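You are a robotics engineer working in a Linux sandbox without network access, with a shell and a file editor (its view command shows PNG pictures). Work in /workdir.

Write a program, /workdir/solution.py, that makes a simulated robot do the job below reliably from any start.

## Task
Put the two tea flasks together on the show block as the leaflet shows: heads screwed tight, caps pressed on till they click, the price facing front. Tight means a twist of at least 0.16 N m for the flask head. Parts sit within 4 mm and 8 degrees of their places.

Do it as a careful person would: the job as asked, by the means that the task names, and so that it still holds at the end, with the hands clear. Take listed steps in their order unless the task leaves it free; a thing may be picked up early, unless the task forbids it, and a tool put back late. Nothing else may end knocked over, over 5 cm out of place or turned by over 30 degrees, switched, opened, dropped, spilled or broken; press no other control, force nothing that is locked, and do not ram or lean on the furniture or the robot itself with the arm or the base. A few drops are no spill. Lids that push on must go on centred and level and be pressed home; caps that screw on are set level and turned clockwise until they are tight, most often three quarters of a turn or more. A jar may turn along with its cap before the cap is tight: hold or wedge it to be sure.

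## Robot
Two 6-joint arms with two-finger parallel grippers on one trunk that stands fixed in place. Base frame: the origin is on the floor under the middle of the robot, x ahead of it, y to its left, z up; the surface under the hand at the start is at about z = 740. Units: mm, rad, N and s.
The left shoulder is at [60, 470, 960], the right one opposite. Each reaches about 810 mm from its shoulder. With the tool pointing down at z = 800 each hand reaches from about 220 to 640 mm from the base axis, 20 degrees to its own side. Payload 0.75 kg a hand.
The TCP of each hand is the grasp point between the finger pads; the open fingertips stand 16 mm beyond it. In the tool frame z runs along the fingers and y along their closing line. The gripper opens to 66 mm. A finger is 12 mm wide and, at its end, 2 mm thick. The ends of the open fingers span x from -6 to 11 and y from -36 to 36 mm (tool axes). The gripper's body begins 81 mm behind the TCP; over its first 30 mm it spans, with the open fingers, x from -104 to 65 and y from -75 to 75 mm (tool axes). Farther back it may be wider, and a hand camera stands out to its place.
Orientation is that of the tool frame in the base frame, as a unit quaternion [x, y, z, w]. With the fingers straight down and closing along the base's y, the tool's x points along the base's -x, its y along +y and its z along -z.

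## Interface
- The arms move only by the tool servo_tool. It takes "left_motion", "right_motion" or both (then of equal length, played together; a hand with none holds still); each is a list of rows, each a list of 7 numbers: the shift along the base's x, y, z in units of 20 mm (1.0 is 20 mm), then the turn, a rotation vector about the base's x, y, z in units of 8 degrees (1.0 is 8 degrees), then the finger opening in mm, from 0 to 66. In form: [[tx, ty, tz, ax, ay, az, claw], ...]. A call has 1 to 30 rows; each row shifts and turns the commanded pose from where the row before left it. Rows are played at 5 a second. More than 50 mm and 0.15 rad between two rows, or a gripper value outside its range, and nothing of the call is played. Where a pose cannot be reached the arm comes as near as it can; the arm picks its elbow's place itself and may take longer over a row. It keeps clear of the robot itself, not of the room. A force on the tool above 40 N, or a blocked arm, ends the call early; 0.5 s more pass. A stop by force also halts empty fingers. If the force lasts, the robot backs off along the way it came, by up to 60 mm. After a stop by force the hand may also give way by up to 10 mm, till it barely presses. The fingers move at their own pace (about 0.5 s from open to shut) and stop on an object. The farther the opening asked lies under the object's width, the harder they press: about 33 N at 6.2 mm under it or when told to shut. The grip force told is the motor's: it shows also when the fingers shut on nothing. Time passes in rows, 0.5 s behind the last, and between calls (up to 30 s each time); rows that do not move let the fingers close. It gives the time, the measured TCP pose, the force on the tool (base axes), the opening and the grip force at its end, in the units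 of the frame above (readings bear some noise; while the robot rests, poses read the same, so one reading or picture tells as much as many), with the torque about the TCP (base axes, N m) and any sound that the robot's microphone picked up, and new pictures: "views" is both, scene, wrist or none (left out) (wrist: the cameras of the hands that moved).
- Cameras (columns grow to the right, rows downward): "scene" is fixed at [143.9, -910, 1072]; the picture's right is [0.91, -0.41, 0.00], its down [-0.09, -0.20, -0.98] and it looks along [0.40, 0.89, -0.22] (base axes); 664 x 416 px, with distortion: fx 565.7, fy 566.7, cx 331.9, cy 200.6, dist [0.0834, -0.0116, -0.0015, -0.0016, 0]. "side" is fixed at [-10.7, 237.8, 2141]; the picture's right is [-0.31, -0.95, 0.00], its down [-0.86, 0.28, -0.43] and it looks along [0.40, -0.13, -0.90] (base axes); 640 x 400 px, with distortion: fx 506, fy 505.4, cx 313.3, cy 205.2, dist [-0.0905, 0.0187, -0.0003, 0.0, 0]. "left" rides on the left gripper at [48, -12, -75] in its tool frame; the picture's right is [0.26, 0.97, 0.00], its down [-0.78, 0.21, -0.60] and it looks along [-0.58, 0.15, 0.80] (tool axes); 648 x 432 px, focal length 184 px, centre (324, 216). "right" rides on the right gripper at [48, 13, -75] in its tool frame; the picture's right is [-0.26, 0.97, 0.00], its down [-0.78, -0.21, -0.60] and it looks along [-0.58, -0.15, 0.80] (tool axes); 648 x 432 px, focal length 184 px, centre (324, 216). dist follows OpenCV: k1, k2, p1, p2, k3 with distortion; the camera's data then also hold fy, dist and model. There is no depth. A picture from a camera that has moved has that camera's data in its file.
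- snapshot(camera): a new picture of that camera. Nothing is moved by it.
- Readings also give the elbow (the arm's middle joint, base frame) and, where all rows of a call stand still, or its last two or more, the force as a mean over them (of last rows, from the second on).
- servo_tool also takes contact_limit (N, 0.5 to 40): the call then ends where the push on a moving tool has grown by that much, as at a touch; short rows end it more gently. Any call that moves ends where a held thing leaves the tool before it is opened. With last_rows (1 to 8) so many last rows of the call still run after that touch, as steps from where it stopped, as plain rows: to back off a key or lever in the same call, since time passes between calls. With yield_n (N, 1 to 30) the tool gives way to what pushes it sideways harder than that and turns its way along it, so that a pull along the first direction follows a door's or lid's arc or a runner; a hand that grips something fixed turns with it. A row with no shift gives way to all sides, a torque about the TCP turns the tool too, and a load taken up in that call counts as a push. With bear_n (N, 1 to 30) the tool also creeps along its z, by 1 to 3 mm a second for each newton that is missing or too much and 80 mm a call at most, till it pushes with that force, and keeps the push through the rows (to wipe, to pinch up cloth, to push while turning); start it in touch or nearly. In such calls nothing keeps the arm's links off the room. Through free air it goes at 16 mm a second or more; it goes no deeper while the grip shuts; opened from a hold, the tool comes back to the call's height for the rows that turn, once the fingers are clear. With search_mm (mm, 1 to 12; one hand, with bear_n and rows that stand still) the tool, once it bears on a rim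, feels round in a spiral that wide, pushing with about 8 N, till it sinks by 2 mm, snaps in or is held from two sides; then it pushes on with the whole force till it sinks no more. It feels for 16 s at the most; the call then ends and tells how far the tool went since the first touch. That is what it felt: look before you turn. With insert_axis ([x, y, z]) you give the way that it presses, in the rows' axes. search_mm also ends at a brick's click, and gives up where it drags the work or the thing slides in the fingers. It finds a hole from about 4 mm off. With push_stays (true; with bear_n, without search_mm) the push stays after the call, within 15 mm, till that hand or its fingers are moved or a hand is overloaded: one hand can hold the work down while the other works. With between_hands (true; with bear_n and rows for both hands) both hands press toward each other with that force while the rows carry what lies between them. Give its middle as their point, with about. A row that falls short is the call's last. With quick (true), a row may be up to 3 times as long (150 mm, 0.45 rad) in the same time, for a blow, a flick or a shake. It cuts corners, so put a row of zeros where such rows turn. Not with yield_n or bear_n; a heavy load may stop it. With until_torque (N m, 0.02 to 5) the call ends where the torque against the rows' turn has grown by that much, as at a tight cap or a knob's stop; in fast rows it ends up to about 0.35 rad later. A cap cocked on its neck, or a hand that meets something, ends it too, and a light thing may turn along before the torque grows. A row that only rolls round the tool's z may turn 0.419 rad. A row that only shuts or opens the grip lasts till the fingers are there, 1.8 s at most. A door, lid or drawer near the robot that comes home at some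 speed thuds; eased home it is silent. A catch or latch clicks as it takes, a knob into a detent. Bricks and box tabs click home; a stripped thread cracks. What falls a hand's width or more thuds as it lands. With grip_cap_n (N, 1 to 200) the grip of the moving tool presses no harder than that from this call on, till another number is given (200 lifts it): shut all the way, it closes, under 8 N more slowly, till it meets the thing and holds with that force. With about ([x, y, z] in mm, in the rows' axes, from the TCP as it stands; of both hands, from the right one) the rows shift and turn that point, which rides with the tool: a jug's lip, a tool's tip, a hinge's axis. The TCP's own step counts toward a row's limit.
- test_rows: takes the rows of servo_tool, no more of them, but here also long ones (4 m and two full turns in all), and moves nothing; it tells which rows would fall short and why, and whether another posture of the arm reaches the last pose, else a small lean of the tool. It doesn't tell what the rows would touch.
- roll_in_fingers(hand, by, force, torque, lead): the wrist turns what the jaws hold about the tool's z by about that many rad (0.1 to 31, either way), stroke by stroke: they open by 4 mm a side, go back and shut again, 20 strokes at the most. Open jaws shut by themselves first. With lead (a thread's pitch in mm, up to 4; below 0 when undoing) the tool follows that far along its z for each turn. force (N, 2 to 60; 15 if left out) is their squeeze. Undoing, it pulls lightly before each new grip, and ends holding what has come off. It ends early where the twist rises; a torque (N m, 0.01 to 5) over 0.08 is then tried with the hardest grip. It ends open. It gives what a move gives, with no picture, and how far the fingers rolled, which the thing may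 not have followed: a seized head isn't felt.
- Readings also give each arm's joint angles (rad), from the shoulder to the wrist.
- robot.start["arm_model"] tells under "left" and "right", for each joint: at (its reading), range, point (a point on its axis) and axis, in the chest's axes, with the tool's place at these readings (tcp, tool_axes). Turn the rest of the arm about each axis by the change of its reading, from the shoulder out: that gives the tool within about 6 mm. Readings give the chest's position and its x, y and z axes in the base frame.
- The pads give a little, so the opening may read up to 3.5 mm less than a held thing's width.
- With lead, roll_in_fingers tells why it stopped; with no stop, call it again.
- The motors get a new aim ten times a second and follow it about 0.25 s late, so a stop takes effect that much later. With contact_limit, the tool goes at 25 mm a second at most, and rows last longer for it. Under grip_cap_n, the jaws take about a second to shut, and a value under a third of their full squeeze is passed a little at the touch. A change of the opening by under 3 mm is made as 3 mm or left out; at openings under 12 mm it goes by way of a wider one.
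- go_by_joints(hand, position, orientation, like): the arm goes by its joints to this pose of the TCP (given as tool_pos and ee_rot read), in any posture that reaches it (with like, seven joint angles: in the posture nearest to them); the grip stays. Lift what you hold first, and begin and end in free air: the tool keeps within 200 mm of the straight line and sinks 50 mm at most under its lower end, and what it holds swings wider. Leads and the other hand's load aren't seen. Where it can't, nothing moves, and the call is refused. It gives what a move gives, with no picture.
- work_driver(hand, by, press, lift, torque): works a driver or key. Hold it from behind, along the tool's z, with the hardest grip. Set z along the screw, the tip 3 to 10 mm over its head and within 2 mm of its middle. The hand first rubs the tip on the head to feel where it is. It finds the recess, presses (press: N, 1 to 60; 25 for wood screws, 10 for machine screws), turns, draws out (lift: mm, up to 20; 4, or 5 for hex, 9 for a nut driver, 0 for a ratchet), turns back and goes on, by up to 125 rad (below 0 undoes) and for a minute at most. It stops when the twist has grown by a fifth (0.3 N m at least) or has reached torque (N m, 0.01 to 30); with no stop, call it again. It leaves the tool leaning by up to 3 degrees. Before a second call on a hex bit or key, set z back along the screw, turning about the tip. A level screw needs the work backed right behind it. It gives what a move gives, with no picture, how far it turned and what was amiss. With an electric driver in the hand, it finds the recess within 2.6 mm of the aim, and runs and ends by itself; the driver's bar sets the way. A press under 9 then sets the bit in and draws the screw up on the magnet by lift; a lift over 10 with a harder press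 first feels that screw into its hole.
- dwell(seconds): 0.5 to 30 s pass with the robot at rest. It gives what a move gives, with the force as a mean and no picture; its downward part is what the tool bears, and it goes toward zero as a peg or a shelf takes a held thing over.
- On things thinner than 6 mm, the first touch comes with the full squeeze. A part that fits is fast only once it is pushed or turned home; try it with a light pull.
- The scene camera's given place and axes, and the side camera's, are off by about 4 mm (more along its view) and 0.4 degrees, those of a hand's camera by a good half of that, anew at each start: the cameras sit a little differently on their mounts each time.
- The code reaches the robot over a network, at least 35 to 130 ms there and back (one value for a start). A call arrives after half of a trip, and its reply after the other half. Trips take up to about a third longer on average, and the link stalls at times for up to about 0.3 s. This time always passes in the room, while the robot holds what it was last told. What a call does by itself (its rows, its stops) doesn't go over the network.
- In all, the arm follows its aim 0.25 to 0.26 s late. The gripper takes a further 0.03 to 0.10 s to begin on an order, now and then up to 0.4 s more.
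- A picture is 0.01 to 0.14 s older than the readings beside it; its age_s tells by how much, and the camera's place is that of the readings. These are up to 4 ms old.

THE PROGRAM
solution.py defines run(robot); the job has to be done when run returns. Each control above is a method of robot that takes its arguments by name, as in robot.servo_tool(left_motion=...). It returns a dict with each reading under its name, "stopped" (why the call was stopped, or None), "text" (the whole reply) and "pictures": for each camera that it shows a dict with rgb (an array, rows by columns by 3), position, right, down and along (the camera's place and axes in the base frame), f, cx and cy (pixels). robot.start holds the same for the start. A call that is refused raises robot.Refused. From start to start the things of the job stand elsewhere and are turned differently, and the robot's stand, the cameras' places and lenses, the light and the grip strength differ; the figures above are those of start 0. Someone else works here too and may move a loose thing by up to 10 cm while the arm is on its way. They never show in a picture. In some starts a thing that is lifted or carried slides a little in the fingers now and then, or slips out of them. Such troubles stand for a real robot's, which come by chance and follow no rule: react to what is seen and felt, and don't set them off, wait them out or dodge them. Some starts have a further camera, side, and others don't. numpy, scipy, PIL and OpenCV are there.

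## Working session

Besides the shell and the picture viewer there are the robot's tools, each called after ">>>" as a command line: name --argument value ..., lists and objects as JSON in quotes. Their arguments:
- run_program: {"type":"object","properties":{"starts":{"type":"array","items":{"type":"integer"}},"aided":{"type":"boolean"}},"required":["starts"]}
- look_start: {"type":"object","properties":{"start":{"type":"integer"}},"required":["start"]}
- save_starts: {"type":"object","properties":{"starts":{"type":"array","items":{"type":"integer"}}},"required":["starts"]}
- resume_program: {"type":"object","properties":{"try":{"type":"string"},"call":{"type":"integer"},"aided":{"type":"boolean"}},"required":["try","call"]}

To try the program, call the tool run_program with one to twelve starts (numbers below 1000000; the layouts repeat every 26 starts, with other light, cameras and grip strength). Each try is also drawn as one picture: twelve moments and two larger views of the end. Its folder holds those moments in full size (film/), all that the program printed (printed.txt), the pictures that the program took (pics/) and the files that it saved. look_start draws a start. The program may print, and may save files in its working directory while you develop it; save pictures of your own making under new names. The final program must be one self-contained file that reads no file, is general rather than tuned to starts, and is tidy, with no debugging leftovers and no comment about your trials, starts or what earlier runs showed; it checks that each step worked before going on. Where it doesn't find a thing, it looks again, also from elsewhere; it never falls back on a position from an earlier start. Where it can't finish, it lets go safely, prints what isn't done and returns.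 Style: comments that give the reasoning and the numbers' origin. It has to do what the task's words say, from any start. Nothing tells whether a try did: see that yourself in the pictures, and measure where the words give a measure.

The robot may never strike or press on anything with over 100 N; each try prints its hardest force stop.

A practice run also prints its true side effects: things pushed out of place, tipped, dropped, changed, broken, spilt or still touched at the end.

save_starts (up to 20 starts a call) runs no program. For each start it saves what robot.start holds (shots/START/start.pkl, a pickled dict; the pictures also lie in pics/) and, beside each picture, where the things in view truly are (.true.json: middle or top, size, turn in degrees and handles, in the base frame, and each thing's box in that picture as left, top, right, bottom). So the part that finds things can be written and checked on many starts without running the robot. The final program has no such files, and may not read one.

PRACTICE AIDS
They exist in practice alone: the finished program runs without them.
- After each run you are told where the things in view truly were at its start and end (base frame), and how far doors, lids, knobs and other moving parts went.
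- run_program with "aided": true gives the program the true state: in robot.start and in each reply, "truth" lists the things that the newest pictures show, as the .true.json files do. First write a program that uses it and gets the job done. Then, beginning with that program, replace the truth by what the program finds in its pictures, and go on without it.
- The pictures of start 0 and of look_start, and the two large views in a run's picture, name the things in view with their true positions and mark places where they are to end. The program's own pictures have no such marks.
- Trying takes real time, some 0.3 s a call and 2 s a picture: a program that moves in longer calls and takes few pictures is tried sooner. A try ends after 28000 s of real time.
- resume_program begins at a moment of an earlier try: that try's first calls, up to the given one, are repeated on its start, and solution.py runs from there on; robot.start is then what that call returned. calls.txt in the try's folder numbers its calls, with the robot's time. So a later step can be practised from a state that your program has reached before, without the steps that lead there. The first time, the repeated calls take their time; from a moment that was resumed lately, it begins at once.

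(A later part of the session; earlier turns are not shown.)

```bash
cd /workdir && cat tmp/harness.py tmp/dev.py tmp/fm.py tmp/t23.py; cat solution.py; ls runs
```

```text
# dev harness: loads the sources, logs fits as pictures
import glob,pickle,time,sys,json,os,traceback,builtins
for _f in sorted(glob.glob('/workdir/src/[a-z]_*.py')): exec(compile(open(_f).read(),_f,'exec'))
np.set_printoptions(precision=1,suppress=True,linewidth=170)
NAMES={'flask boot':BOOT,'tea flask':FLASK,'carry ring':RING,'tea strainer':STRAINER,'flask head':HEAD,'spout cap':CAP,'price sign':SIGN}
class Spy:
    def __init__(s,robot,n=0): s.r=robot;s.start=robot.start;s.Refused=robot.Refused;s.n=n;s.log=[];s.truth=robot.start.get('truth');s.t=0;s.pics=0
    def __getattr__(s,name):
        def call(**k):
            r=getattr(s.r,name)(**k);s.n+=1;s.t=r.get('time_s',s.t);s.pics+=name=='snapshot'
            if r.get('truth'): s.truth=r['truth']
            s.log.append((s.n,name,k,{a:b for a,b in r.items() if a not in('pictures','text')}))
            odd=[(a,b) for a,b in r.items() if a not in s.start and 'allow a turn' not in a and 'mean force' not in a and 'stopped in' not in a and a not in('truth','taken','stops so far')]
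            if odd or r['stopped']: say('   !',name,r['stopped'],odd)
            return r
        return call
SPY=None;KIT=None;FITS={};BEST=(0,None)
LOG=open('dev.txt','w',buffering=1)
def say(*a): builtins.print(f'[{SPY.n} {SPY.t:.0f}s]',*a,file=LOG)
def print(*a): say('PRINT',*a); builtins.print(f'[{SPY.n}]',str(a[0])[:110])
def overlay(tag,pad=25):
    if BEST[1] is None or id(BEST[1]) not in FITS: return
    fit=FITS[id(BEST[1])][0];e=fit.edges[0];p=e.picture
    if not len(e.uv): return
    uv=p.project(apply(fit.move@inv(fit.placed),e.points))
    lo=np.maximum(uv.min(0)-pad,0).astype(int);hi=np.minimum(uv.max(0)+pad,p.size).astype(int);sc=min(4,420/max(hi-lo))
    im=p.rgb[lo[1]:hi[1],lo[0]:hi[0],::-1];im=np.clip(255*(im/max(np.percentile(im,98),60)*.85)**.7,0,255).astype(np.uint8)
    im=cv2.resize(im,None,fx=sc,fy=sc,interpolation=cv2.INTER_CUBIC)
    for (u,v),k in zip((uv-lo+.5)*sc,fit.supports[0]): cv2.circle(im,(int(u),int(v)),1,(255,0,255) if k>.3 else (0,0,255),-1)
    im=im[::-1,::-1].copy();cv2.putText(im,f'{SPY.n} {tag} {BEST[0]:.2f}',(3,14),0,.45,(0,255,255))
    os.makedirs('fits',exist_ok=True);cv2.imwrite(f'fits/{SPY.n:04d}_{len(os.listdir("fits")):03d}.jpg',im)
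_init=Fit.__init__
def _fi(s,pictures,bodies,others,about,free,stages=((6,False),(3,False)),start=None):
    global LAST
    _E=Edges.__init__;seen=[]
    def E(e,p,b,*a,**k): seen.append(b[0].T);_E(e,p,b,*a,**k)
    Edges.__init__=E
    try: _init(s,pictures,bodies,others,about,free,stages,start)
    finally: Edges.__init__=_E
    s.placed=seen[-1]@np.linalg.inv(bodies[0].T);LAST=s
Fit.__init__=_fi
_judge=judge;NJ=0
def judge(*a,**k):
    global NJ
    r=_judge(*a,**k);FITS[id(r[1])]=(LAST,r[1]);NJ+=1;return r
_best=best_of
def best_of(*a,**k):
    global BEST
    BEST=_best(*a,**k);return BEST
def true_of(part):
    if part is None or part.T is None: return ''
    c=apply(part.T,part.kind.height/2*EZ+(10.5*EX if part.kind is RING else 0))
    o=[(np.array(t['centre'])-KIT,t) for t in SPY.truth or [] if NAMES.get(t['name']) is part.kind]
    if not o: return f'at {c}'
    p,t=min(o,key=lambda x:np.linalg.norm(x[0]-c))
    return f"e-t {c-p} tilt {lean(part.T)/DEG:.0f}/{t['tilt']}"+(f" yaw {heading(part.T[:3,0])/DEG:.0f}/{t['yaw']:.0f}" if not part.kind.round else '')+f" z{t['foot_top_z'][0]:.0f}"
def watch(cls,name,after=None,before=None):
    f=getattr(cls,name)
    def g(s,*a,**k):
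        global NJ
        if before: before(s,*a,**k)
        n=SPY.n;r='raised';j=NJ
        try: r=f(s,*a,**k);return r
        finally:
            if after: after(s,r,(SPY.n-n,NJ-j),*a,**k)
    setattr(cls,name,g)
def sc(n): return f'{BEST[0]:.2f}/{n[1]}'
def _cl(s,r,n,part,*a,**k): overlay(part.name);say(' rest',part.name,r,sc(n),true_of(part))
def _se(s,r,n,part,*a,**k): overlay('seated');say(' seated',part.name,r,sc(n),BEST[1] is not None and (BEST[1][:3,3]-s.goal(part)[:3,3],round(lean(BEST[1])/DEG,1)),stack(part.side))
def _ch(s,r,n,arm,*a,**k): s.things();overlay('held');say(' held',r or '',sc(n),f'gap {arm.gap} pad',apply(inv(arm.in_hand),PAD),true_of(arm.held))
def _st(s,r,n,T,point=PAD,*a,**k): n[0] and say('  settle',n[0],apply(T,point)-apply(s.tool(),point),twist(T,s.tool())[3:]/DEG)
def _sl(s,r,n,ring,*a): overlay('loop');say(' loop',r,sc(n),true_of(ring))
def _sk(s,r,n,arm,part,height,stance,angle,press): say(f' stroke {min(angle,stance[2])/DEG:.0f} press {press} ->',r if r=='raised' else f'{r/DEG:.0f}','proofs',part.proofs)
def _ts(s,r,n,*a): say(' stance',r if r=='raised' else (np.array(r[:3])/DEG,r[3]*10))
def _pl(s,r,n,arm,part,goal): r and r!='raised' and say(' plan',arm.name,part.name,'to',goal[:3,3],f'tilt {np.arccos(-r[0][2,2])/DEG:.0f} world tilt {np.arccos(-(r[1]@r[0])[2,2])/DEG:.0f} az {heading((r[1]@r[0])[:3,1])/DEG-90:.0f}',r[2]*10)
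def _sp(s,r,n,part,*a): say(' spot',part.name,r,sc(n),true_of(part))
def _lk(s,r,n,arm,*a,**k):
    FITS.clear()
    if r!='raised' and (r.fit.support<.45 or np.abs(arm.x[18:21]).max()>1.3): say('  look',f'{r.fit.support:.2f}',r.fit.count,arm.x[18:21])
def _adv(s,part): checkpoint(s);say('==',part.name,'placed' if part.placed else '',[a.name for a in s.arms.values() if a.held],'pics',SPY.pics)
watch(Room,'confirm',_cl);watch(Hands,'check_held',_ch);watch(Arm,'settle',_st);watch(Job,'seated',_se);watch(Job,'see_loop',_sl)
watch(Job,'stroke',_sk);watch(Job,'turning_stance',_ts);watch(Hands,'plan',_pl);watch(Room,'spot',_sp);watch(Room,'look',_lk);watch(Job,'advance',before=_adv)
watch(Room,'watch_block',lambda s,r,n,arm:say(' block',f'{LAST.support:.2f}',apply(s.block,(0,0,0)),heading(s.block[:3,0])/DEG,[(np.array(t['centre'])-KIT,t['yaw']) for t in SPY.truth or [] if t['name']=='show block']))
def checkpoint(job):
    st=dict(n=SPY.n,KIT=KIT,parts={p.name:{a:b for a,b in vars(p).items() if a not in('kind','shape')} for p in job.parts.values()},platform=job.platform.T,block=job.block,
      arms={k:{a:(b.name if isinstance(b,Part) else b) for a,b in vars(m).items() if a not in('robot','reply')} for k,m in job.arms.items()})
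    os.makedirs('ck',exist_ok=True);pickle.dump(st,open(f'ck/{SPY.n}.pkl','wb'))
def restore(robot,run,n):
    global SPY,KIT
    st=pickle.load(open(glob.glob(f'/workdir/runs/{run}*/ck/{n}.pkl')[0],'rb'));SPY=Spy(robot,st['n']);KIT=st['KIT'];job=Job(SPY,np.eye(4));by={p.name:p for p in job.parts.values()}
    for n,d in st['parts'].items(): vars(by[n]).update(d)
    job.platform.T=st['platform'];job.block=st['block']
    for k,d in st['arms'].items(): vars(job.arms[k]).update(d);job.arms[k].held=by.get(d['held'])
    job.survey=lambda:None
    return job
def begin(robot):
    global SPY,KIT
    SPY=Spy(robot)
    sg=[t for t in robot.start.get('truth',[]) if t['name']=='price sign']
    K=locate_kit(Picture(robot.start['pictures']['scene']))
    KIT=np.array([sg[0]['centre'][0]+147.5,sg[0]['centre'][1],0]) if sg else K[:3,3]
    return Job(SPY,K)
def guarded(f):
    def run(robot):
        try: f(robot);say('DONE',stack(1),'|',stack(-1))
        except Exception: traceback.print_exc(file=LOG);builtins.print(traceback.format_exc()[-400:])
        pickle.dump(SPY.log,open('log.pkl','wb'))
    return run
def stack(side):
    o=[]
    for t in SPY.truth or []:
        k=NAMES.get(t['name']);c=np.array(t['centre'])-KIT;s=SEATS.get(side,SLOT)
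        if k and np.hypot(c[0]-s[0],c[1]-s[1])<25: o.append((c[2],f"{k.name.split()[-1][:2]}({c[0]-s[0]:.0f},{c[1]-s[1]:.0f} z{t['foot_top_z'][0]:.0f} y{t['yaw']:.0f} t{t['tilt']})"))
    return ' '.join(s for _,s in sorted(o))
import glob,pickle,time,sys,json
for _f in sorted(glob.glob('/workdir/src/[a-z]_*.py')): exec(compile(open(_f).read(),_f,'exec'))
np.set_printoptions(precision=2,suppress=True,linewidth=170)
def load(s): return pickle.load(open(f'/workdir/shots/{s}/start.pkl','rb'))
def truth(s):
    th={}
    for f in glob.glob(f'/workdir/shots/{s}/pics/*.true.json'):
        for t in json.load(open(f))['things']: th[(t['name'],tuple(t['centre']))]=t
    return list(th.values())
def show(pic,bodies=(),others=(),sc=1,crop=None,rot180=None,text='',gain=None,about=None,w=80):
    im=pic.rgb[...,::-1]; gain=gain or 200/np.percentile(im,97)
    im=cv2.resize(np.clip(255*(im*gain/255)**.8,0,255).astype(np.uint8),None,fx=sc,fy=sc,interpolation=cv2.INTER_CUBIC)
    if len(bodies):
        e=Edges(pic,bodies,others,3); s=e.support()
        for (u,v),k in zip(e.uv,s): cv2.circle(im,(int((u+.5)*sc),int((v+.5)*sc)),1 if sc>1.9 else 0,(255,0,255) if k>.3 else (0,0,255),-1)
    if about is not None:
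        u,v=pic.project(np.array(about,float)).clip(w,pic.size-w).astype(int); crop=(u-w,v-w,u+w,v+w)
    if crop: im=im[int(crop[1]*sc):int(crop[3]*sc),int(crop[0]*sc):int(crop[2]*sc)]
    if rot180 is None: rot180=pic.dist is None
    im=(im[::-1,::-1] if rot180 else im).copy()
    cv2.putText(im,str(text),(3,14),0,.45,(0,255,255)); return im
def grid(ims,cols,f='/workdir/tmp/m.png'):
    H=max(i.shape[0] for i in ims);W=max(i.shape[1] for i in ims)
    m=np.zeros((H*((len(ims)+cols-1)//cols),W*cols,3),np.uint8)
    for k,i in enumerate(ims): m[k//cols*H:k//cols*H+i.shape[0],k%cols*W:k%cols*W+i.shape[1]]=i
    cv2.imwrite(f,m)
def toolpose(r,h): return pose(r[h+'_tool_pos'],Rotation.from_quat(r[h+'_ee_rot']).as_matrix())
def run_pic(run,n):
    d=glob.glob(f'/workdir/runs/{run}*')[0]
    ns=[int(l.split()[0]) for l in open(d+'/calls.txt') if 'snapshot' in l]
    fs=sorted([f for f in glob.glob(d+'/pics/*.png') if not f.split('/')[-1].startswith('000')],key=lambda f:int(f.split('/')[-1].split('_')[0]))
    f=fs[ns.index(n)-len(ns)]; j=json.load(open(f[:-4]+'.json')); j['rgb']=cv2.imread(f)[...,::-1]
    return j
import sys,glob,cv2,numpy as np
# fm.py run first last [cols]: montage of logged fits
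a=sys.argv;fs=[f for f in sorted(glob.glob(glob.glob(f'/workdir/runs/{a[1]}*')[0]+'/fits/*.jpg')) if int(a[2])<=int(f.split('/')[-1][:4])<=int(a[3])]
cols=int(a[4]) if len(a)>4 else 4;W=330
m=np.zeros((W*((len(fs)+cols-1)//cols),W*cols,3),np.uint8)
for k,f in enumerate(fs):
    i=cv2.imread(f);s=W/max(i.shape);i=cv2.resize(i,None,fx=s,fy=s,interpolation=cv2.INTER_AREA)[:W,:W];m[k//cols*W:k//cols*W+i.shape[0],k%cols*W:k%cols*W+i.shape[1]]=i
cv2.imwrite('/workdir/tmp/m.png',m)
# offline: plans for all parts of all layouts
exec(open('/workdir/tmp/sv.py').read())
class R:
    Refused=KeyError
for s in [int(a) for a in sys.argv[1:]] or STARTS:
    pics,th,K=survey(s); R.start=load(s%26 if s%26<26 else 0); job=Job(R,pose(K)); t0=time.time()
    for a in job.arms.values(): a.q=job.viewpoint(a,*VIEWS[0]); a.gap=66
    for k,side,c,t in th:
        p=job.parts[k,side]
        if t['tilt']>45:
            sc,p.T=search(p,[x for x in pics if x.side==side and not x.__setattr__('other_arm',x.other) and not x.__setattr__('board',board_colour(x,[]))],[LEAFLET],[],np.linalg.norm(GRID-c[:2],axis=2)<30)
        else:
            T=restings(k,c[:2]-(10.5*(k is RING),0),pose()); p.T=min(T,key=lambda T:abs(lean(T)/DEG-t['tilt']))
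    out=[]
    for p in job.parts.values():
        goal=job.goal(p); own=min(job.arms.values(),key=lambda arm:np.linalg.norm(arm.base()[:3,3]-goal[:3,3]))
        pl=job.plan(own,p,goal)
        if pl is None:
            out.append(f'{p.name} NO')
            for rest in job.rests(p,[own]):
                a=job.plan(own,p,rest); b=a and job.plan(own,p.at(rest),goal)
                if b: out.append(f'via {rest[:3,3].round()} {lean(rest)/DEG:.0f}');break
        else:
            G=pl[0];x=''
            if p.kind is RING: st=job.best_stance(own,p,job.stances(own,p,goal,G,True)); x=f'@{wrap(heading(st[1][:3,0])-heading(goal[:3,0]))/DEG:.0f}'
            out.append(f'{p.kind.name.split()[-1][:2]}{np.arccos(-G[2,2])/DEG:.0f}{x}')
        p.T=goal
        if p.kind is HEAD:
            for span in (60,26):
                try: st=job.turning_stance(own,p,14,span*DEG); out.append(f'[{st[0]/DEG:.0f},{wrap(st[1]-heading(goal[:3,3]-own.base()[:3,3]))/DEG:.0f},{st[2]/DEG:.0f}]')
                except Trouble: out.append('[NO]')
    print(s,f'{time.time()-t0:.0f}s',' '.join(out),flush=True)
exec(open('/workdir/tmp/harness.py').read())
_play=Arm.play
def play(s,path,push=(0,0,0),free=True):
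    q0=s.q;w0=s.way.copy();_play(s,path,push,free)
    say('    play',len(path),'free' if free else '    ','go',((path[-1]-q0)*1e3).round().astype(int),'miss',(path[-1]-s.q)*1e3,'way',''.join('+' if w>0 else '-' for w in s.way),'lag',((s.order-s.q)*1e3).round().astype(int),'mm',apply(s.tool(path[-1]),PAD)-apply(s.tool(),PAD))
Arm.play=play
@guarded
def run(robot):
    job=restore(robot,'022_start26',171)
    job.insert(job.arms[1])
003_start10
004_start0
005_start1
006_start0
007_start3
007_start7
008_start0
009_start0
010_start0
011_start0
012_start0
013_start0
014_start0
015_start0
016_start0
017_start0
018_start0
019_start26
019_start27
019_start28
019_start29
019_start30
019_start31
019_start32
019_start33
019_start34
019_start35
019_start36
019_start37
020_start38
020_start39
020_start40
020_start41
020_start42
020_start43
020_start44
020_start45
020_start46
020_start47
020_start48
020_start50
021_start26
021_start27
022_start26
022_start27
023_start26
```

View /workdir/start0/pics/000_scene.png

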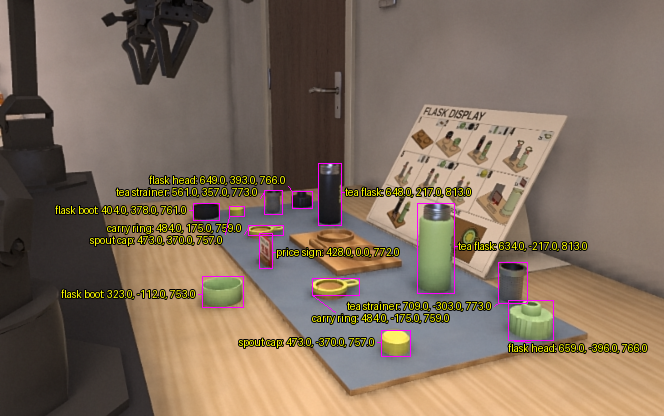

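```bash
cd /workdir && cut -c1-210 runs/022_start26/dev.txt | head -150; echo; cut -c1-230 runs/023_start26/dev.txt | head -60
```

```text
[20 38s]  spot left flask True 0.69/1 e-t [ 1.1 -0.2  0.3] tilt 0/0 z748
[20 38s]  spot right flask True 0.65/1 e-t [-0.9 -0.8  0.5] tilt 0/0 z748
[20 38s]  spot left head True 0.77/1 e-t [0.2 0.1 0.2] tilt 0/0 z748
[20 38s]  spot right head True 0.72/1 e-t [0.3 0.  0.5] tilt 0/0 z748
[20 38s]  spot left boot True 0.72/1 e-t [ 0.2  0.5 -0.2] tilt 0/0 z748
[20 38s]  spot right boot True 0.73/1 e-t [ 0.4 -0.1  0.5] tilt 0/0 z740
[20 38s]  spot left carry ring True 0.81/1 e-t [-0.4  0.7 -0.3] tilt 0/0 yaw 1/0 z756
[20 38s]  spot right carry ring True 0.81/1 e-t [-0.4 -0.8 -0.3] tilt 0/0 yaw -1/0 z756
[20 38s]  spot left cap True 0.70/1 e-t [ 0.1 -0.5  0.9] tilt 0/0 z748
[20 38s]  spot right cap True 0.68/1 e-t [ 0.3 -0.3  0.6] tilt 0/0 z748
[20 38s]  spot price sign True 0.75/1 e-t [-0.1 -0.  -0.4] tilt 0/0 yaw 0/-90 z748
[20 38s]  spot left strainer True 0.61/148 e-t [-0.2 -0.2  0.5] tilt 0/0 z748
[20 38s]  spot right strainer True 0.61/124 e-t [ 0.7 -0.1 -0.4] tilt 0/0 z748
[20 38s] == left boot  [] pics 8
[20 38s]  plan left left boot to [ 15.6  60.1 760. ] tilt 40 world tilt 40 az -10 [-3.4  3.3 25.8 -1.6 -4.7  1.1]
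[22 59s]  rest left boot True 0.75/1 e-t [ 2.7  0.7 -2.1] tilt 1/0 z748
[23 62s]   settle 1 [-0.7  0.9 -0.6] [0.1 0.2 0.1]
[25 64s]  rest left boot True 0.77/1 e-t [ 2.7  1.1 -1.5] tilt 0/0 z748
[27 67s]   settle 1 [-0.3 -0.1  0.9] [-0.4 -0.   0.4]
[30 70s]  held  0.74/1 gap 58.3 pad [-0.7 -0.2 19.4] e-t [ 2.2  0.3 -2.2] tilt 1/1 z775
[30 70s] == left boot  ['left'] pics 11
[32 77s]  held  0.77/1 gap 58.3 pad [-0.8 -0.3 19.6] e-t [ 0.8 -0.9 -1.7] tilt 1/1 z787
[34 79s]  held  0.75/1 gap 58.3 pad [ 0.1 -0.2 19.3] e-t [ 0.5 -0.1 -1.8] tilt 1/1 z770
[39 87s]   settle 5 [ 0.1 -0.   1. ] [-0.3 -0.1 -0.3]
[40 87s]  held  0.75/1 gap 58.3 pad [-0.1 -0.3 19.3] e-t [ 0.3  0.1 -1. ] tilt 0/0 z772
[42 89s]  held  0.78/1 gap 58.3 pad [ 0.6 -0.  19.1] e-t [-0.6 -0.1 -1.4] tilt 0/1 z763
[44 91s]  held  0.77/1 gap 58.3 pad [ 0.3 -0.1 19.2] e-t [-1.   1.2 -1.3] tilt 1/1 z763
[47 94s]  seated left boot True 0.75/1 (array([-0.4,  0.2, -1.5]), np.float64(0.5)) bo(1,-0 z760 y-104 t0)
[47 94s] == right boot  [] pics 17
[48 100s]  plan right right boot to [ 15.6 -60.1 760. ] tilt 40 world tilt 40 az 50 [10.1  4.9 22.3  1.5 -3.  -2. ]
[50 108s]  rest right boot True 0.72/1 e-t [ 2.2 -0.9 -0.5] tilt 0/0 z740
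[52 112s]   settle 2 [-0.5 -1.  -0.7] [-0.7  0.5 -0.6]
[54 114s]  rest right boot True 0.73/1 e-t [ 4.  -1.1 -0.6] tilt 1/0 z740
[61 123s]   settle 6 [0.  0.4 1.7] [ 0.5 -0.6 -0.1]
[64 126s]  held  0.73/1 gap 57.7 pad [ 0.1  0.1 19.3] e-t [ 4.2 -2.2 -1.7] tilt 2/1 z767
[64 126s] == right boot  ['right'] pics 20
[66 133s]   look 0.31 426 [0. 0. 0.]
[66 133s]  held  0.56/1 gap 57.7 pad [ 0.4  0.1 22.4] e-t [ 2.8 -1.5  1.7] tilt 2/1 z784
[68 135s]   look 0.25 414 [0. 0. 0.]
[68 135s]  held  0.72/1 gap 57.7 pad [ 0.7 -0.  23.2] e-t [ 4.  -1.3  1.8] tilt 2/3 z767
[75 149s]   settle 7 [2.2 0.3 2.7] [ 0.2 -0.6 -0.3]
[76 149s]   look 0.39 368 [0. 0. 0.]
[76 149s]  held  0.63/1 gap 57.7 pad [ 0.5  0.1 23.1] e-t [ 3.2 -1.3  1. ] tilt 1/1 z768
[78 154s]   settle 2 [ 0.1  0.3 -0.5] [ 0.1  0.  -0.1]
[79 154s]   look 0.28 402 [0. 0. 0.]
[79 154s]  held  0.68/1 gap 57.7 pad [ 0.6 -0.  23.1] e-t [ 2.9 -1.4  1.2] tilt 0/0 z771
[81 156s]   look 0.31 385 [0. 0. 0.]
[81 156s]  held  0.65/1 gap 57.7 pad [ 1.3 -0.1 22.4] e-t [ 2.6 -2.   1.1] tilt 3/3 z760
[83 158s]   look 0.30 391 [0. 0. 0.]
[83 158s]  held  0.64/1 gap 57.7 pad [ 1.1 -0.1 22.5] e-t [ 3.  -1.5  1.3] tilt 3/3 z760
[86 161s]   look 0.38 399 [0. 0. 0.]
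[86 161s]  seated right boot True 0.77/1 (array([ 2.4, -0.5,  1.4]), np.float64(0.2)) bo(-0,1 z760 y30 t0)
[86 161s] == left flask  [] pics 27
[87 166s]  plan left left flask to [ 15.2  60.3 764. ] tilt 35 world tilt 35 az -20 [-4.4  7.7 12.3  1.4  5.2 -1. ]
[89 170s]  rest left flask True 0.64/1 e-t [ 0.2 -0.1 -0.4] tilt 0/0 z748
[91 173s]   settle 2 [ 0.5 -0.8  1.7] [-0.5 -0.5  0. ]
[93 176s]  rest left flask True 0.65/1 e-t [-0.4 -0.3 -0.5] tilt 0/0 z748
[101 186s]   settle 7 [-0.5  0.9  0.3] [-0.  -0.1  0.3]
[104 190s]  held  0.70/1 gap 51.3 pad [-0.5 -1.  87.9] e-t [ 0.6 -0.5 -0.4] tilt 1/1 z775
[104 190s] == left flask  ['left'] pics 30
[106 193s]  held  0.74/1 gap 51.3 pad [-0.2 -0.9 87.8] e-t [ 0.1  0.5 -0.6] tilt 0/1 z811
[106 193s]  rest left boot True 0.56/12 e-t [-6.6  3.8 -0.4] tilt 0/0 z760
[108 196s]  held  0.71/1 gap 51.3 pad [-0.1 -0.7 87.9] e-t [ 0.4 -0.4 -0.5] tilt 1/1 z788
[108 196s]  rest left boot True 0.54/12 e-t [-6.2  3.8 -1. ] tilt 0/0 z760
[111 200s]   settle 3 [ 0.3 -0.1  0.6] [-0.2  0.1  0.1]
[112 200s]  held  0.71/1 gap 51.3 pad [-0.4 -1.  87.9] e-t [ 0.9 -0.  -1.1] tilt 0/1 z789
[112 200s]  rest left boot True 0.54/12 e-t [-1.3  0.1 -1.4] tilt 0/0 z760
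[119 214s]   settle 7 [ 0.  -0.7  3.4] [-0.3  0.1  0. ]
[120 214s]  held  0.79/1 gap 51.3 pad [ 1.  -0.4 87.9] e-t [-0.3  1.  -1.2] tilt 1/1 z786
[120 214s]  rest left boot True 0.57/12 e-t [-0.9  0.4 -1. ] tilt 0/0 z760
[125 224s]   settle 5 [0.  0.1 0.9] [-0.2  0.  -0. ]
[126 224s]  held  0.75/1 gap 51.3 pad [ 0.8 -0.1 87.9] e-t [-1.   0.7 -1.7] tilt 0/1 z789
[126 224s]  rest left boot True 0.65/2 e-t [-0.9  0.5 -1.1] tilt 0/0 z760
[128 226s]  held  0.81/1 gap 51.3 pad [ 1.2 -0.1 87.9] e-t [-1.   1.  -1.3] tilt 1/1 z777
[130 229s]  held  0.78/1 gap 51.3 pad [ 1.5  0.  87.9] e-t [-1.1  1.1 -1.1] tilt 1/1 z764
[133 234s]  seated left flask True 0.72/1 (array([ 0.4,  1.1, -0.2]), np.float64(1.1)) bo(2,-0 z760 y-104 t0) fl(2,1 z764 y31 t0)
[133 234s] == right flask  [] pics 38
[134 238s]  plan right right flask to [ 18.  -60.6 764. ] tilt 35 world tilt 35 az 30 [ 4.3  7.2 13.3  0.4  4.9 -2.7]
[136 242s]  rest right flask True 0.67/1 e-t [-1.3 -1.2  0.5] tilt 0/0 z748
[138 247s]   settle 2 [-0.5 -0.3  0.9] [ 0.1 -0.1 -0.1]
[140 250s]  rest right flask True 0.69/1 e-t [-0.5 -0.6 -1. ] tilt 0/0 z748
[144 255s]  held  0.71/1 gap 51.0 pad [-0.4  0.3 88.5] e-t [ 0.7  0.2 -0.8] tilt 0/1 z774
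[144 255s] == right flask  ['right'] pics 41
[146 258s]  held  0.71/1 gap 51.0 pad [ 0.3  0.1 88.4] e-t [-0.1 -0.7 -1.2] tilt 0/1 z810
[146 258s]  rest right boot True 0.72/2 e-t [-0.5 -0.7 -0.1] tilt 0/0 z760
[148 261s]  held  0.77/1 gap 51.0 pad [ 0.5 -0.  88.5] e-t [-0.6 -0.5 -1.4] tilt 0/1 z792
[148 261s]  rest right boot True 0.74/1 e-t [-0.5 -0.6  0.1] tilt 0/0 z760
[150 263s]  held  0.84/1 gap 51.0 pad [ 0.8 -0.1 88.6] e-t [-1.6 -1.  -0.9] tilt 1/1 z778
[152 266s]  held  0.83/1 gap 51.0 pad [ 0.8 -0.1 88.5] e-t [-0.9 -1.6 -0.8] tilt 0/1 z764
[155 270s]  seated right flask True 0.68/1 (array([-1.2, -0.1, -0.6]), np.float64(0.3)) bo(-0,1 z760 y30 t0) fl(-0,2 z764 y49 t0)
[155 270s] == left carry ring  [] pics 46
[156 275s]  plan left left carry ring to [ 16.   61.6 875.1] tilt 35 world tilt 35 az -139 [-4.3  9.9 10.8 -5.  14.  22.2]
[159 284s]  rest left carry ring True 0.77/1 e-t [-1.7  0.8 -0.7] tilt 0/0 yaw 2/0 z756
[160 287s]   settle 1 [-0.4  0.6 -0.7] [0.2 0.1 0.1]
[162 289s]  rest left carry ring True 0.80/1 e-t [-2.4  0.5 -1. ] tilt 0/0 yaw 3/0 z756
[168 298s]   settle 5 [-0.3  0.3 -0.6] [-0.  -0.1  0.2]
[171 302s]  held  0.76/1 gap 53.4 pad [-0.3 -0.   4.9] e-t [-2.1 -0.4 -1.4] tilt 0/0 yaw 3/0 z786
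[171 302s] == left carry ring  ['left'] pics 49
[174 312s]  held  0.73/1 gap 53.4 pad [-0.1  0.1  5. ] e-t [-0.7  0.1 -1.2] tilt 0/0 yaw 90/87 z919
[174 312s]  rest left flask True 0.64/1 e-t [-0.6  0.2 -1.1] tilt 0/0 z764
[176 314s]  held  0.76/1 gap 53.4 pad [-0.   0.3  5.1] e-t [-1.  -0.7 -1.3] tilt 0/0 yaw 90/87 z897
[176 314s]  rest left flask True 0.73/1 e-t [-0.9  0.2 -0.6] tilt 0/0 z764
[183 331s]   settle 7 [-0.5 -0.3 -1.5] [-0.2  0.2  0.1]
[184 331s]  held  0.76/1 gap 53.4 pad [-0.   0.2  5.1] e-t [-1.1  0.2 -1.2] tilt 0/0 yaw 90/87 z900
[184 331s]  rest left flask True 0.74/1 e-t [-1.1  0.4 -0.9] tilt 1/0 z764
[191 346s]   settle 7 [ 0.4 -1.2  0.3] [-0.4 -0.1 -0.1]
[192 346s]  held  0.76/1 gap 53.4 pad [-0.5 -0.2  4.7] e-t [-1.9 -0.1 -1.1] tilt 0/1 yaw 90/87 z898
[192 346s]  rest left flask True 0.74/1 e-t [-1.2  0.3 -0.8] tilt 1/0 z764
[199 354s]   settle 7 [-0.8  0.5  0.3] [0.6 0.8 0.1]
[200 354s]  held  0.77/1 gap 53.4 pad [-0.3 -0.1  4.9] e-t [-0.8  0.4 -0.8] tilt 1/2 yaw 90/87 z897
[200 354s]  rest left flask True 0.73/1 e-t [-1.   0.4 -0.9] tilt 1/0 z764
[205 366s]   settle 5 [-0.3 -0.1 -0.9] [0.1 0.4 0.1]
[207 368s]  held  0.68/1 gap 53.4 pad [-1.1 -0.6  4.6] e-t [-2.4  1.1 -0.1] tilt 1/1 yaw 90/87 z885
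[209 370s]  held  0.67/1 gap 53.4 pad [-0.5 -0.2  5. ] e-t [-2.  -0.1 -0.5] tilt 1/1 yaw 89/86 z875
[212 373s]  seated left carry ring True 0.71/1 (array([ 0.4, -0.7, -0.9]), np.float64(0.8)) bo(1,-0 z760 y-104 t0) fl(2,1 z764 y32 t0) ri(2,12 z876 y86 t0)
[212 373s] == left carry ring placed [] pics 57
[212 373s] == right carry ring  [] pics 57
[213 378s]  plan right right carry ring to [ 13.8 -59.7 876.2] tilt 35 world tilt 35 az -221 [  4.5   9.8  11.1   4.6  13.6 -22.4]
[216 388s]  rest right carry ring True 0.75/1 e-t [-0.1 -1.  -0. ] tilt 0/0 yaw -1/0 z756
[217 390s]   settle 1 [ 0.  -0.8  0.2] [-0.1  0.   0.2]
[219 392s]  rest right carry ring True 0.74/1 e-t [-0.4 -0.8 -0.5] tilt 0/0 yaw -2/0 z756
[223 397s]  held  0.64/1 gap 53.1 pad [-0.7  0.3  3.4] e-t [ 0.3 -0.7 -0.7] tilt 1/1 yaw -2/0 z785
[223 397s] == right carry ring  ['right'] pics 60
[226 407s]  held  0.65/1 gap 53.1 pad [-1.   0.7  3.2] e-t [-1.1 -0.2 -1.4] tilt 0/0 yaw -90/-88 z917
[226 407s]  rest right flask True 0.70/1 e-t [-1.6 -1.7  0.1] tilt 0/0 z764
[228 409s]  held  0.70/1 gap 53.1 pad [-1.3  1.   3. ] e-t [-1.6 -0.7 -0.6] tilt 1/0 yaw -91/-88 z900
[228 409s]  rest right flask True 0.69/1 e-t [-2.2 -2.  -0.3] tilt 0/0 z764
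[235 423s]   settle 7 [ 0.7 -0.5  1.4] [-0.1 -0.2  0. ]
[236 423s]  held  0.69/1 gap 53.1 pad [-1.1  0.8  3.1] e-t [-2.  -0.6 -1.1] tilt 0/1 yaw -90/-87 z897
[236 423s]  rest right flask True 0.70/1 e-t [-2.3 -2.1 -0. ] tilt 0/0 z764
[243 435s]   settle 7 [0.4 0.3 2.6] [ 0.1 -0.2  0.1]
[244 435s]  held  0.70/1 gap 53.1 pad [-1.   0.8  3.1] e-t [-1.8 -0.6 -0.9] tilt 0/0 yaw -90/-87 z896
[244 435s]  rest right flask True 0.71/1 e-t [-2.4 -2.1 -0.1] tilt 0/0 z764
[249 447s]   settle 5 [ 0.  -0.1  0.4] [ 0.   0.2 -0. ]
[250 447s]  held  0.70/1 gap 53.1 pad [-1.1  0.9  3. ] e-t [-2.6 -0.3 -0.3] tilt 0/1 yaw -90/-87 z898
[250 447s]  rest right flask True 0.69/1 e-t [-2.6 -2.1  0.1] tilt 0/0 z764
[252 450s]  held  0.64/1 gap 53.1 pad [-1.2  1.   2.9] e-t [-2.3 -0.4 -0.2] tilt 0/1 yaw -90/-87 z883
[254 452s]  held  0.63/1 gap 53.1 pad [-1.3  0.9  3.2] e-t [-2.2 -0.2 -0.7] tilt 1/1 yaw -91/-87 z875
[257 454s]  seated right carry ring True 0.63/2 (array([ 0. ,  0.8, -1.5]), np.float64(1.0)) bo(-0,1 z760 y30 t0) fl(-0,2 z764 y49 t0) ri(-0,-10 z876 y-87 t0)
[257 454s] == right carry ring placed [] pics 68
[257 454s] == left strainer  [] pics 68
[258 460s]  plan left left strainer to [ 15.5  61.8 851.3] tilt 50 world tilt 50 az -10 [-2.7  5.3 20.7 -1.2 -3.5  1.4]
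[261 468s]  rest left strainer True 0.69/1 e-t [-1.7  0.4  0.1] tilt 0/0 z748
[262 471s]   settle 1 [0.7 0.6 1.2] [-0.2 -0.2  0.5]
[264 473s]  rest left strainer True 0.67/1 e-t [-2.3  0.5 -0.1] tilt 0/0 z748
[266 476s]   settle 1 [-0.3 -0.1  0.2] [-0.4 -0.1  0.3]
[269 481s]  held  0.61/1 gap 39.4 pad [-2.3 -0.8 46.5] e-t [ 0.5  1.  -0.6] tilt 1/1 z804
[269 481s] == left strainer  ['left'] pics 71
[271 488s]  held  0.67/1 gap 39.4 pad [-2.1 -0.7 46.4] e-t [ 0.3  0.3 -0.1] tilt 1/1 z913
[271 488s]  rest left flask True 0.51/12 e-t [-1.8  0.  -0.7] tilt 1/0 z764

[173 312s]     play 41 free go [ -199   -94  -277   374  -527 -1816] miss [ 1.2 -5.8  9.3 -6.5 -1.5  8.5] way -++--+ lag [ -2 -13   9 -10 -11  11] mm [-1.1  0.6  0.4]
[174 312s]  held  0.83/1 gap 53.4 pad [0.2 0.6 5.5] e-t [ 0.1 -1.1 -2. ] tilt 0/0 yaw 88/88 z918
[174 312s]  rest left flask True 0.64/1 e-t [-0.7  0.2 -1.1] tilt 0/0 z764
[175 314s]     play 7 free go [ -9  -3  69  20 -71 -46] miss [-2.3 -1.4 -1.2  4.3  3.2 -6.5] way --++-- lag [ -5 -54   5   5  -7  -9] mm [-0.8 -0.6  1. ]
[176 314s]  held  0.83/1 gap 53.4 pad [0.3 0.7 5.6] e-t [ 0.  -0.8 -2.4] tilt 0/0 yaw 90/90 z898
[176 314s]  rest left flask True 0.74/1 e-t [-0.8  0.2 -1.3] tilt 0/0 z764
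[177 315s]     play 3      go [ 0  0  0 -6  4  3] miss [ 0.8  1.  -8.3  0.7  4.5 -3.5] way --+-++ lag [ -4 -52  -3  -2   2  -2] mm [ 1.1 -0.1  2.2]
[178 318s]     play 12 free go [ -3  -4  -2  17  -2 -17] miss [ 0.8 -1.6  0.9 -7.3 -1.2  4.9] way -++--+ lag [ -2 -13   6 -10 -10   7] mm [-0.2 -0.5  1. ]
[179 319s]     play 3      go [ 0  0  0 -4 -1  2] miss [ 0.2 -1.1 -0.1 -3.1  0.6  2.1] way -++--+ lag [ -2 -14   6  -6  -9   4] mm [-0.2 -0.3  0.8]
[179 319s]   settle 3 [-0.2 -0.3  1.6] [-0.2  0.  -0.1]
[180 319s]  held  0.82/1 gap 53.4 pad [0.3 0.7 5.6] e-t [ 0.8 -1.2 -2.2] tilt 0/0 yaw 90/90 z897
[180 319s]  rest left flask True 0.73/1 e-t [-0.6  0.1 -1.4] tilt 1/0 z764
[181 322s]     play 7      go [  0   9  21  -4 -30   6] miss [ 0.1 -1.3  2.1  0.8 -1.4 -7.6] way -++--+ lag [ -2 -14   8  -2 -11  -6] mm [-0.   0.2  0.2]
[182 322s]  held  0.65/1 gap 53.4 pad [0.2 0.5 7. ] e-t [ 0.5 -0.4 -3.3] tilt 3/6 yaw 90/90 z881
[183 324s]     play 6      go [  0   9  16  -4 -24   6] miss [ 0.1 -0.9  6.7 -2.  -1.3 -4.4] way -++--+ lag [ -2 -14  12  -5 -11  -2] mm [-1.1  0.6 -1.9]
[184 324s]  held  0.77/1 gap 53.4 pad [-0.1  0.2  5.5] e-t [ 0.3 -0.6 -2.1] tilt 6/6 yaw 90/89 z873
[186 327s]     play 7 free go [  3 -71  32   4  39  -4] miss [ 0.  -5.1  5.5  0.5 -5.9 -4.5] way +-+++- lag [  1 -58  11   1  -8  -6] mm [0.2 0.1 1.7]
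[187 327s]  seated left carry ring True 0.81/1 (array([ 1.6, -1.1, -1.2]), np.float64(0.5)) bo(1,-0 z760 y-104 t0) fl(2,1 z764 y31 t0) ri(2,12 z876 y89 t0)
[187 327s] DONE bo(1,-0 z760 y-104 t0) fl(2,1 z764 y31 t0) ri(2,12 z876 y89 t0) | bo(-0,1 z760 y30 t0) fl(-0,2 z764 y49 t0)
```

```bash
cd /workdir && cut -c1-210 runs/022_start27/dev.txt | head -90; cat tmp/sv.py
```

```text
[20 38s]  spot left flask True 0.68/1 e-t [ 1.1 -0.4  0.4] tilt 0/0 z748
[20 38s]  spot right flask True 0.73/1 e-t [-0.4 -0.4  0.3] tilt 0/0 z748
[20 38s]  spot left head True 0.75/1 e-t [-0.1  0.1  0.2] tilt 0/0 z748
[20 38s]  spot right head True 0.79/1 e-t [-0.2 -0.2  0.5] tilt 0/0 z748
[20 38s]  spot left boot True 0.72/1 e-t [ 0.2  0.3 -0.1] tilt 0/0 z748
[20 38s]  spot right boot True 0.75/2 e-t [ 0.3 -0.2 -0.1] tilt 14/16 z737
[20 38s]  spot left carry ring True 0.81/1 e-t [-0.6  0.5 -0.4] tilt 0/0 yaw -0/0 z756
[20 38s]  spot right carry ring True 0.82/1 e-t [-0.4 -0.6 -0.6] tilt 0/0 yaw -1/0 z756
[20 38s]  spot left cap True 0.71/1 e-t [-0.2 -0.7  0.8] tilt 0/0 z748
[20 38s]  spot right cap True 0.74/1 e-t [ 0.  -0.2  0.3] tilt 0/0 z748
[20 38s]  spot price sign True 0.76/1 e-t [ 0.   0.4 -0.6] tilt 0/0 yaw 0/-90 z748
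[20 38s]  spot left strainer True 0.57/149 e-t [ 0.5  0.5 -0.2] tilt 0/0 z748
[20 38s]  spot right strainer True 0.69/1 e-t [ 0.1  0.1 -0. ] tilt 0/0 z748
[20 38s] == left boot  [] pics 8
[20 38s]  plan left left boot to [ 15.6  60.1 760. ] tilt 45 world tilt 45 az -30 [-6.   4.4 23.9 -1.5 -4.3  0.8]
[22 55s]  rest left boot True 0.74/1 e-t [ 3.1  0.5 -2.3] tilt 0/0 z748
[29 66s]   settle 7 [-0.1  1.4  0.6] [-0.2 -0.1  0.4]
[31 68s]  rest left boot True 0.78/1 e-t [ 2.2 -3.4 -1.1] tilt 0/0 z748
[33 71s]   settle 1 [-0.5  0.4  0.4] [-0.2 -0.   0. ]
[36 74s]  held  0.73/1 gap 57.7 pad [ 0.3 -0.4 20.3] e-t [ 1.7  0.4 -0.4] tilt 1/1 z775
[36 74s] == left boot  ['left'] pics 11
[38 80s]  held  0.77/1 gap 57.7 pad [ 0.3 -0.5 20.4] e-t [ 1.  -0.7 -1.3] tilt 1/1 z786
[40 82s]  held  0.76/1 gap 57.7 pad [ 0.9 -0.4 20.3] e-t [ 1.  -0.2 -1.5] tilt 1/0 z772
[47 90s]   settle 7 [0.5 0.9 1.7] [-0.6 -0.2  0.2]
[48 90s]  held  0.76/1 gap 57.7 pad [ 0.9 -0.4 20.2] e-t [ 0.5 -0.6 -1. ] tilt 1/0 z771
[55 100s]   settle 7 [-0.5 -0.4  0.4] [0.1 0.1 0.2]
[56 100s]  held  0.76/1 gap 57.7 pad [ 0.8 -0.4 20.3] e-t [ 0.7 -0.7 -1.8] tilt 0/1 z772
[63 110s]   settle 7 [1.  0.2 0.6] [-0.2  0.2  0.1]
[64 110s]  held  0.76/1 gap 57.7 pad [ 0.9 -0.3 20.2] e-t [ 0.9  0.  -1. ] tilt 0/1 z772
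[66 113s]   settle 2 [0.2 0.2 0.6] [-0.2  0.2 -0. ]
[68 115s]  held  0.83/1 gap 57.7 pad [ 1.9 -0.2 20.1] e-t [-0.9 -0.  -0.8] tilt 0/1 z760
[70 116s]  held  0.83/1 gap 57.7 pad [ 1.9 -0.2 20. ] e-t [-0.4  0.9 -0.7] tilt 0/1 z760
[73 120s]  seated left boot True 0.74/1 (array([ 0.2, -0.8, -1.5]), np.float64(0.7)) bo(-0,-1 z760 y81 t0)
[73 120s] == right boot  [] pics 19
[74 126s]  plan right right boot to [ 15.6 -60.1 760. ] tilt 30 world tilt 44 az 11 [ 8.2  4.3 24.1  9.7 -5.2 -4.5]
[77 139s]  rest right boot True 0.70/1 e-t [ 1.4 -0.4  0.9] tilt 14/16 z737
[78 142s]   settle 1 [-0.9 -0.1 -0.6] [-0.   0.2 -0.2]
[80 144s]  rest right boot True 0.64/1 e-t [1.4 0.  0.9] tilt 15/16 z737
[88 153s]   settle 7 [0.2 0.2 0.4] [ 0.6 -0.2  0.1]
[91 156s]  held  0.72/1 gap 58.8 pad [ 0.2  0.1 21. ] e-t [ 1.  -0.7 -0.1] tilt 17/16 z764
[91 156s] == right boot  ['right'] pics 22
[94 168s]  held  0.69/1 gap 58.1 pad [ 2.1 -0.  21.4] e-t [ 0.7  0.1 -0.7] tilt 1/1 z787
[96 170s]  held  0.72/1 gap 58.1 pad [ 2.4 -0.  21.1] e-t [ 0.3 -0.5 -1. ] tilt 1/1 z769
[103 180s]   settle 7 [-0.4 -0.   1.7] [-0.3  0.  -0.1]
[104 180s]  held  0.72/1 gap 58.1 pad [ 2.3 -0.  21.2] e-t [ 0.5 -0.1 -1. ] tilt 0/1 z770
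[106 182s]  held  0.74/1 gap 58.1 pad [ 2.8 -0.2 21.4] e-t [-0.8 -1.  -0.5] tilt 1/1 z760
[108 183s]  held  0.74/1 gap 58.1 pad [ 2.8 -0.2 21.3] e-t [-0.9 -1.  -0.5] tilt 1/1 z760
[111 187s]  seated right boot True 0.81/1 (array([ 0.1,  0.2, -0.5]), np.float64(0.5)) bo(1,1 z760 y-97 t0)
[111 187s] == left flask  [] pics 28
[112 192s]  plan left left flask to [ 15.8  59.3 764. ] tilt 75 world tilt 75 az -30 [-4.8  9.1 14.   0.5 -4.5 -0.2]
[114 198s]   look 0.00 0 [0. 0. 0.]
[114 198s]  rest left flask True 0.75/1 e-t [ 1.6 -1.1 -1.8] tilt 0/0 z748
[116 201s]   settle 2 [-0.4  0.2  1. ] [-0.3 -0.4  0.1]
[118 205s]  rest left flask True 0.80/1 e-t [ 0.7 -0.4 -2.6] tilt 0/0 z748
[121 209s]   settle 2 [0.1 0.7 0.1] [-0.   0.3  0.3]
[124 212s]  held  0.75/1 gap 51.4 pad [ 0.5 -0.1 88.2] e-t [ 0.2 -0.7 -3.9] tilt 0/0 z775
[124 212s] == left flask  ['left'] pics 31
[126 216s]  held  0.76/1 gap 51.4 pad [ 0.8  0.  88.5] e-t [ 0.7 -0.6 -2.8] tilt 0/1 z808
[126 216s]  rest left boot False 0.00/12 e-t [ 0.3  0.3 -0.1] tilt 0/0 z760
[126 216s] PRINT Trying again: the left boot is not in its place.
[126 216s] == left flask  ['left'] pics 32
[128 217s]  held  0.75/1 gap 51.4 pad [ 0.8  0.  88.7] e-t [ 0.7  0.1 -3.4] tilt 0/1 z812
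[128 217s]  rest left boot False 0.00/12 e-t [ 0.3  0.3 -0.1] tilt 0/0 z760
[128 217s] PRINT Trying again: the left boot is not in its place.
[128 217s] == left flask  ['left'] pics 33
[130 218s]  held  0.74/1 gap 51.4 pad [ 1.   0.1 90.6] e-t [ 1.   0.2 -4.8] tilt 0/1 z814
[130 218s]  rest left boot False 0.00/12 e-t [ 0.3  0.3 -0.1] tilt 0/0 z760
[130 218s] PRINT Trying again: the left boot is not in its place.
[130 218s] == left flask  ['left'] pics 34
[132 219s]  held  0.73/1 gap 51.4 pad [ 1.1  0.1 90.7] e-t [ 0.7 -0.5 -4.6] tilt 0/1 z814
[132 219s]  rest left boot False 0.00/12 e-t [ 0.3  0.3 -0.1] tilt 0/0 z760
[132 219s] PRINT Trying again: the left boot is not in its place.
[132 219s] == left flask  ['left'] pics 35
[134 221s]  held  0.74/1 gap 51.4 pad [ 1.1  0.1 90.8] e-t [ 0.9 -0.5 -4.5] tilt 0/1 z815
[134 221s]  rest left boot False 0.00/12 e-t [ 0.3  0.3 -0.1] tilt 0/0 z760
[134 221s] PRINT Trying again: the left boot is not in its place.
[134 221s] == left flask  ['left'] pics 36
[136 222s]  held  0.74/1 gap 51.4 pad [ 1.1  0.1 90.8] e-t [ 0.8  0.2 -5.1] tilt 0/1 z815
[136 222s]  rest left boot False 0.00/12 e-t [ 0.3  0.3 -0.1] tilt 0/0 z760
[136 222s] PRINT Trying again: the left boot is not in its place.
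[136 222s] == left flask  ['left'] pics 37
[138 223s]  held  0.73/1 gap 51.4 pad [ 1.1  0.1 90.8] e-t [ 0.5  0.1 -4.7] tilt 0/1 z814
[138 223s]  rest left boot False 0.00/12 e-t [ 0.3  0.3 -0.1] tilt 0/0 z760
[138 223s] PRINT Trying again: the left boot is not in its place.
[138 223s] == left flask  ['left'] pics 38
[140 224s]  held  0.73/1 gap 51.4 pad [ 1.2  0.1 90.8] e-t [ 0.9 -0.2 -4.8] tilt 0/1 z814
[140 224s]  rest left boot False 0.00/12 e-t [ 0.3  0.3 -0.1] tilt 0/0 z760
[140 224s] PRINT Trying again: the left boot is not in its place.
[140 224s] == left flask  ['left'] pics 39
[142 226s]  held  0.74/1 gap 51.4 pad [ 1.1  0.1 90.8] e-t [ 0.3 -0.4 -4.9] tilt 0/2 z813
exec(open('/workdir/tmp/dev.py').read())
NAMES={'flask boot':BOOT,'tea flask':FLASK,'carry ring':RING,'tea strainer':STRAINER,'flask head':HEAD,'spout cap':CAP,'price sign':SIGN}
SURVEYS=sorted(glob.glob('/workdir/runs/019_*/survey.pkl')+glob.glob('/workdir/runs/020_*/survey.pkl'),key=lambda f:int(f.split('start')[1].split('/')[0]))
def survey(s):
    d=pickle.load(open([f for f in SURVEYS if f'start{s}/' in f][0],'rb')); pics=[]
    for v in d['views']:
        p=Picture.__new__(Picture); p.rgb=v['rgb'].astype(np.float32); p.log=np.log(p.rgb+12); p.T=v['T']; p.f=v['f']; p.centre=v['centre']; p.dist=None; p.size=np.array(p.rgb.shape[1::-1])
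        side=v['side']; seat=pose((47.7,-12.7*side,-75.45),Rotation.from_euler('ZYX',[90-14.85*side,0,-36.65],degrees=True).as_matrix())
        mount=seat@moved(np.eye(4),v['x'][12:18])
        p.screens=[Body(finger_screen(v['gap']),inv(mount))]; p.side=side
        p.other=[Body(sh,T) for sh,T in zip([LINK,LINK,PALM,gripper(66)],v['other'])]
        pics.append(p)
    th=[]
    for t in d['truth']:
        k=NAMES.get(t['name'])
        if k:
            c=np.array(t['centre'])-d['KIT']; th.append((k,0 if k is SIGN else int(np.sign(c[1])),c,t))
    return pics,th,d['KIT']
STARTS=[int(f.split('start')[1].split('/')[0]) for f in SURVEYS]
if __name__=='__main__' and sys.argv[0].endswith('sv.py'):
    pics,th,_=survey(int(sys.argv[1]))
    grid([show(p,gain=1) for p in pics[4*int(sys.argv[2]):][:4]],2)
```

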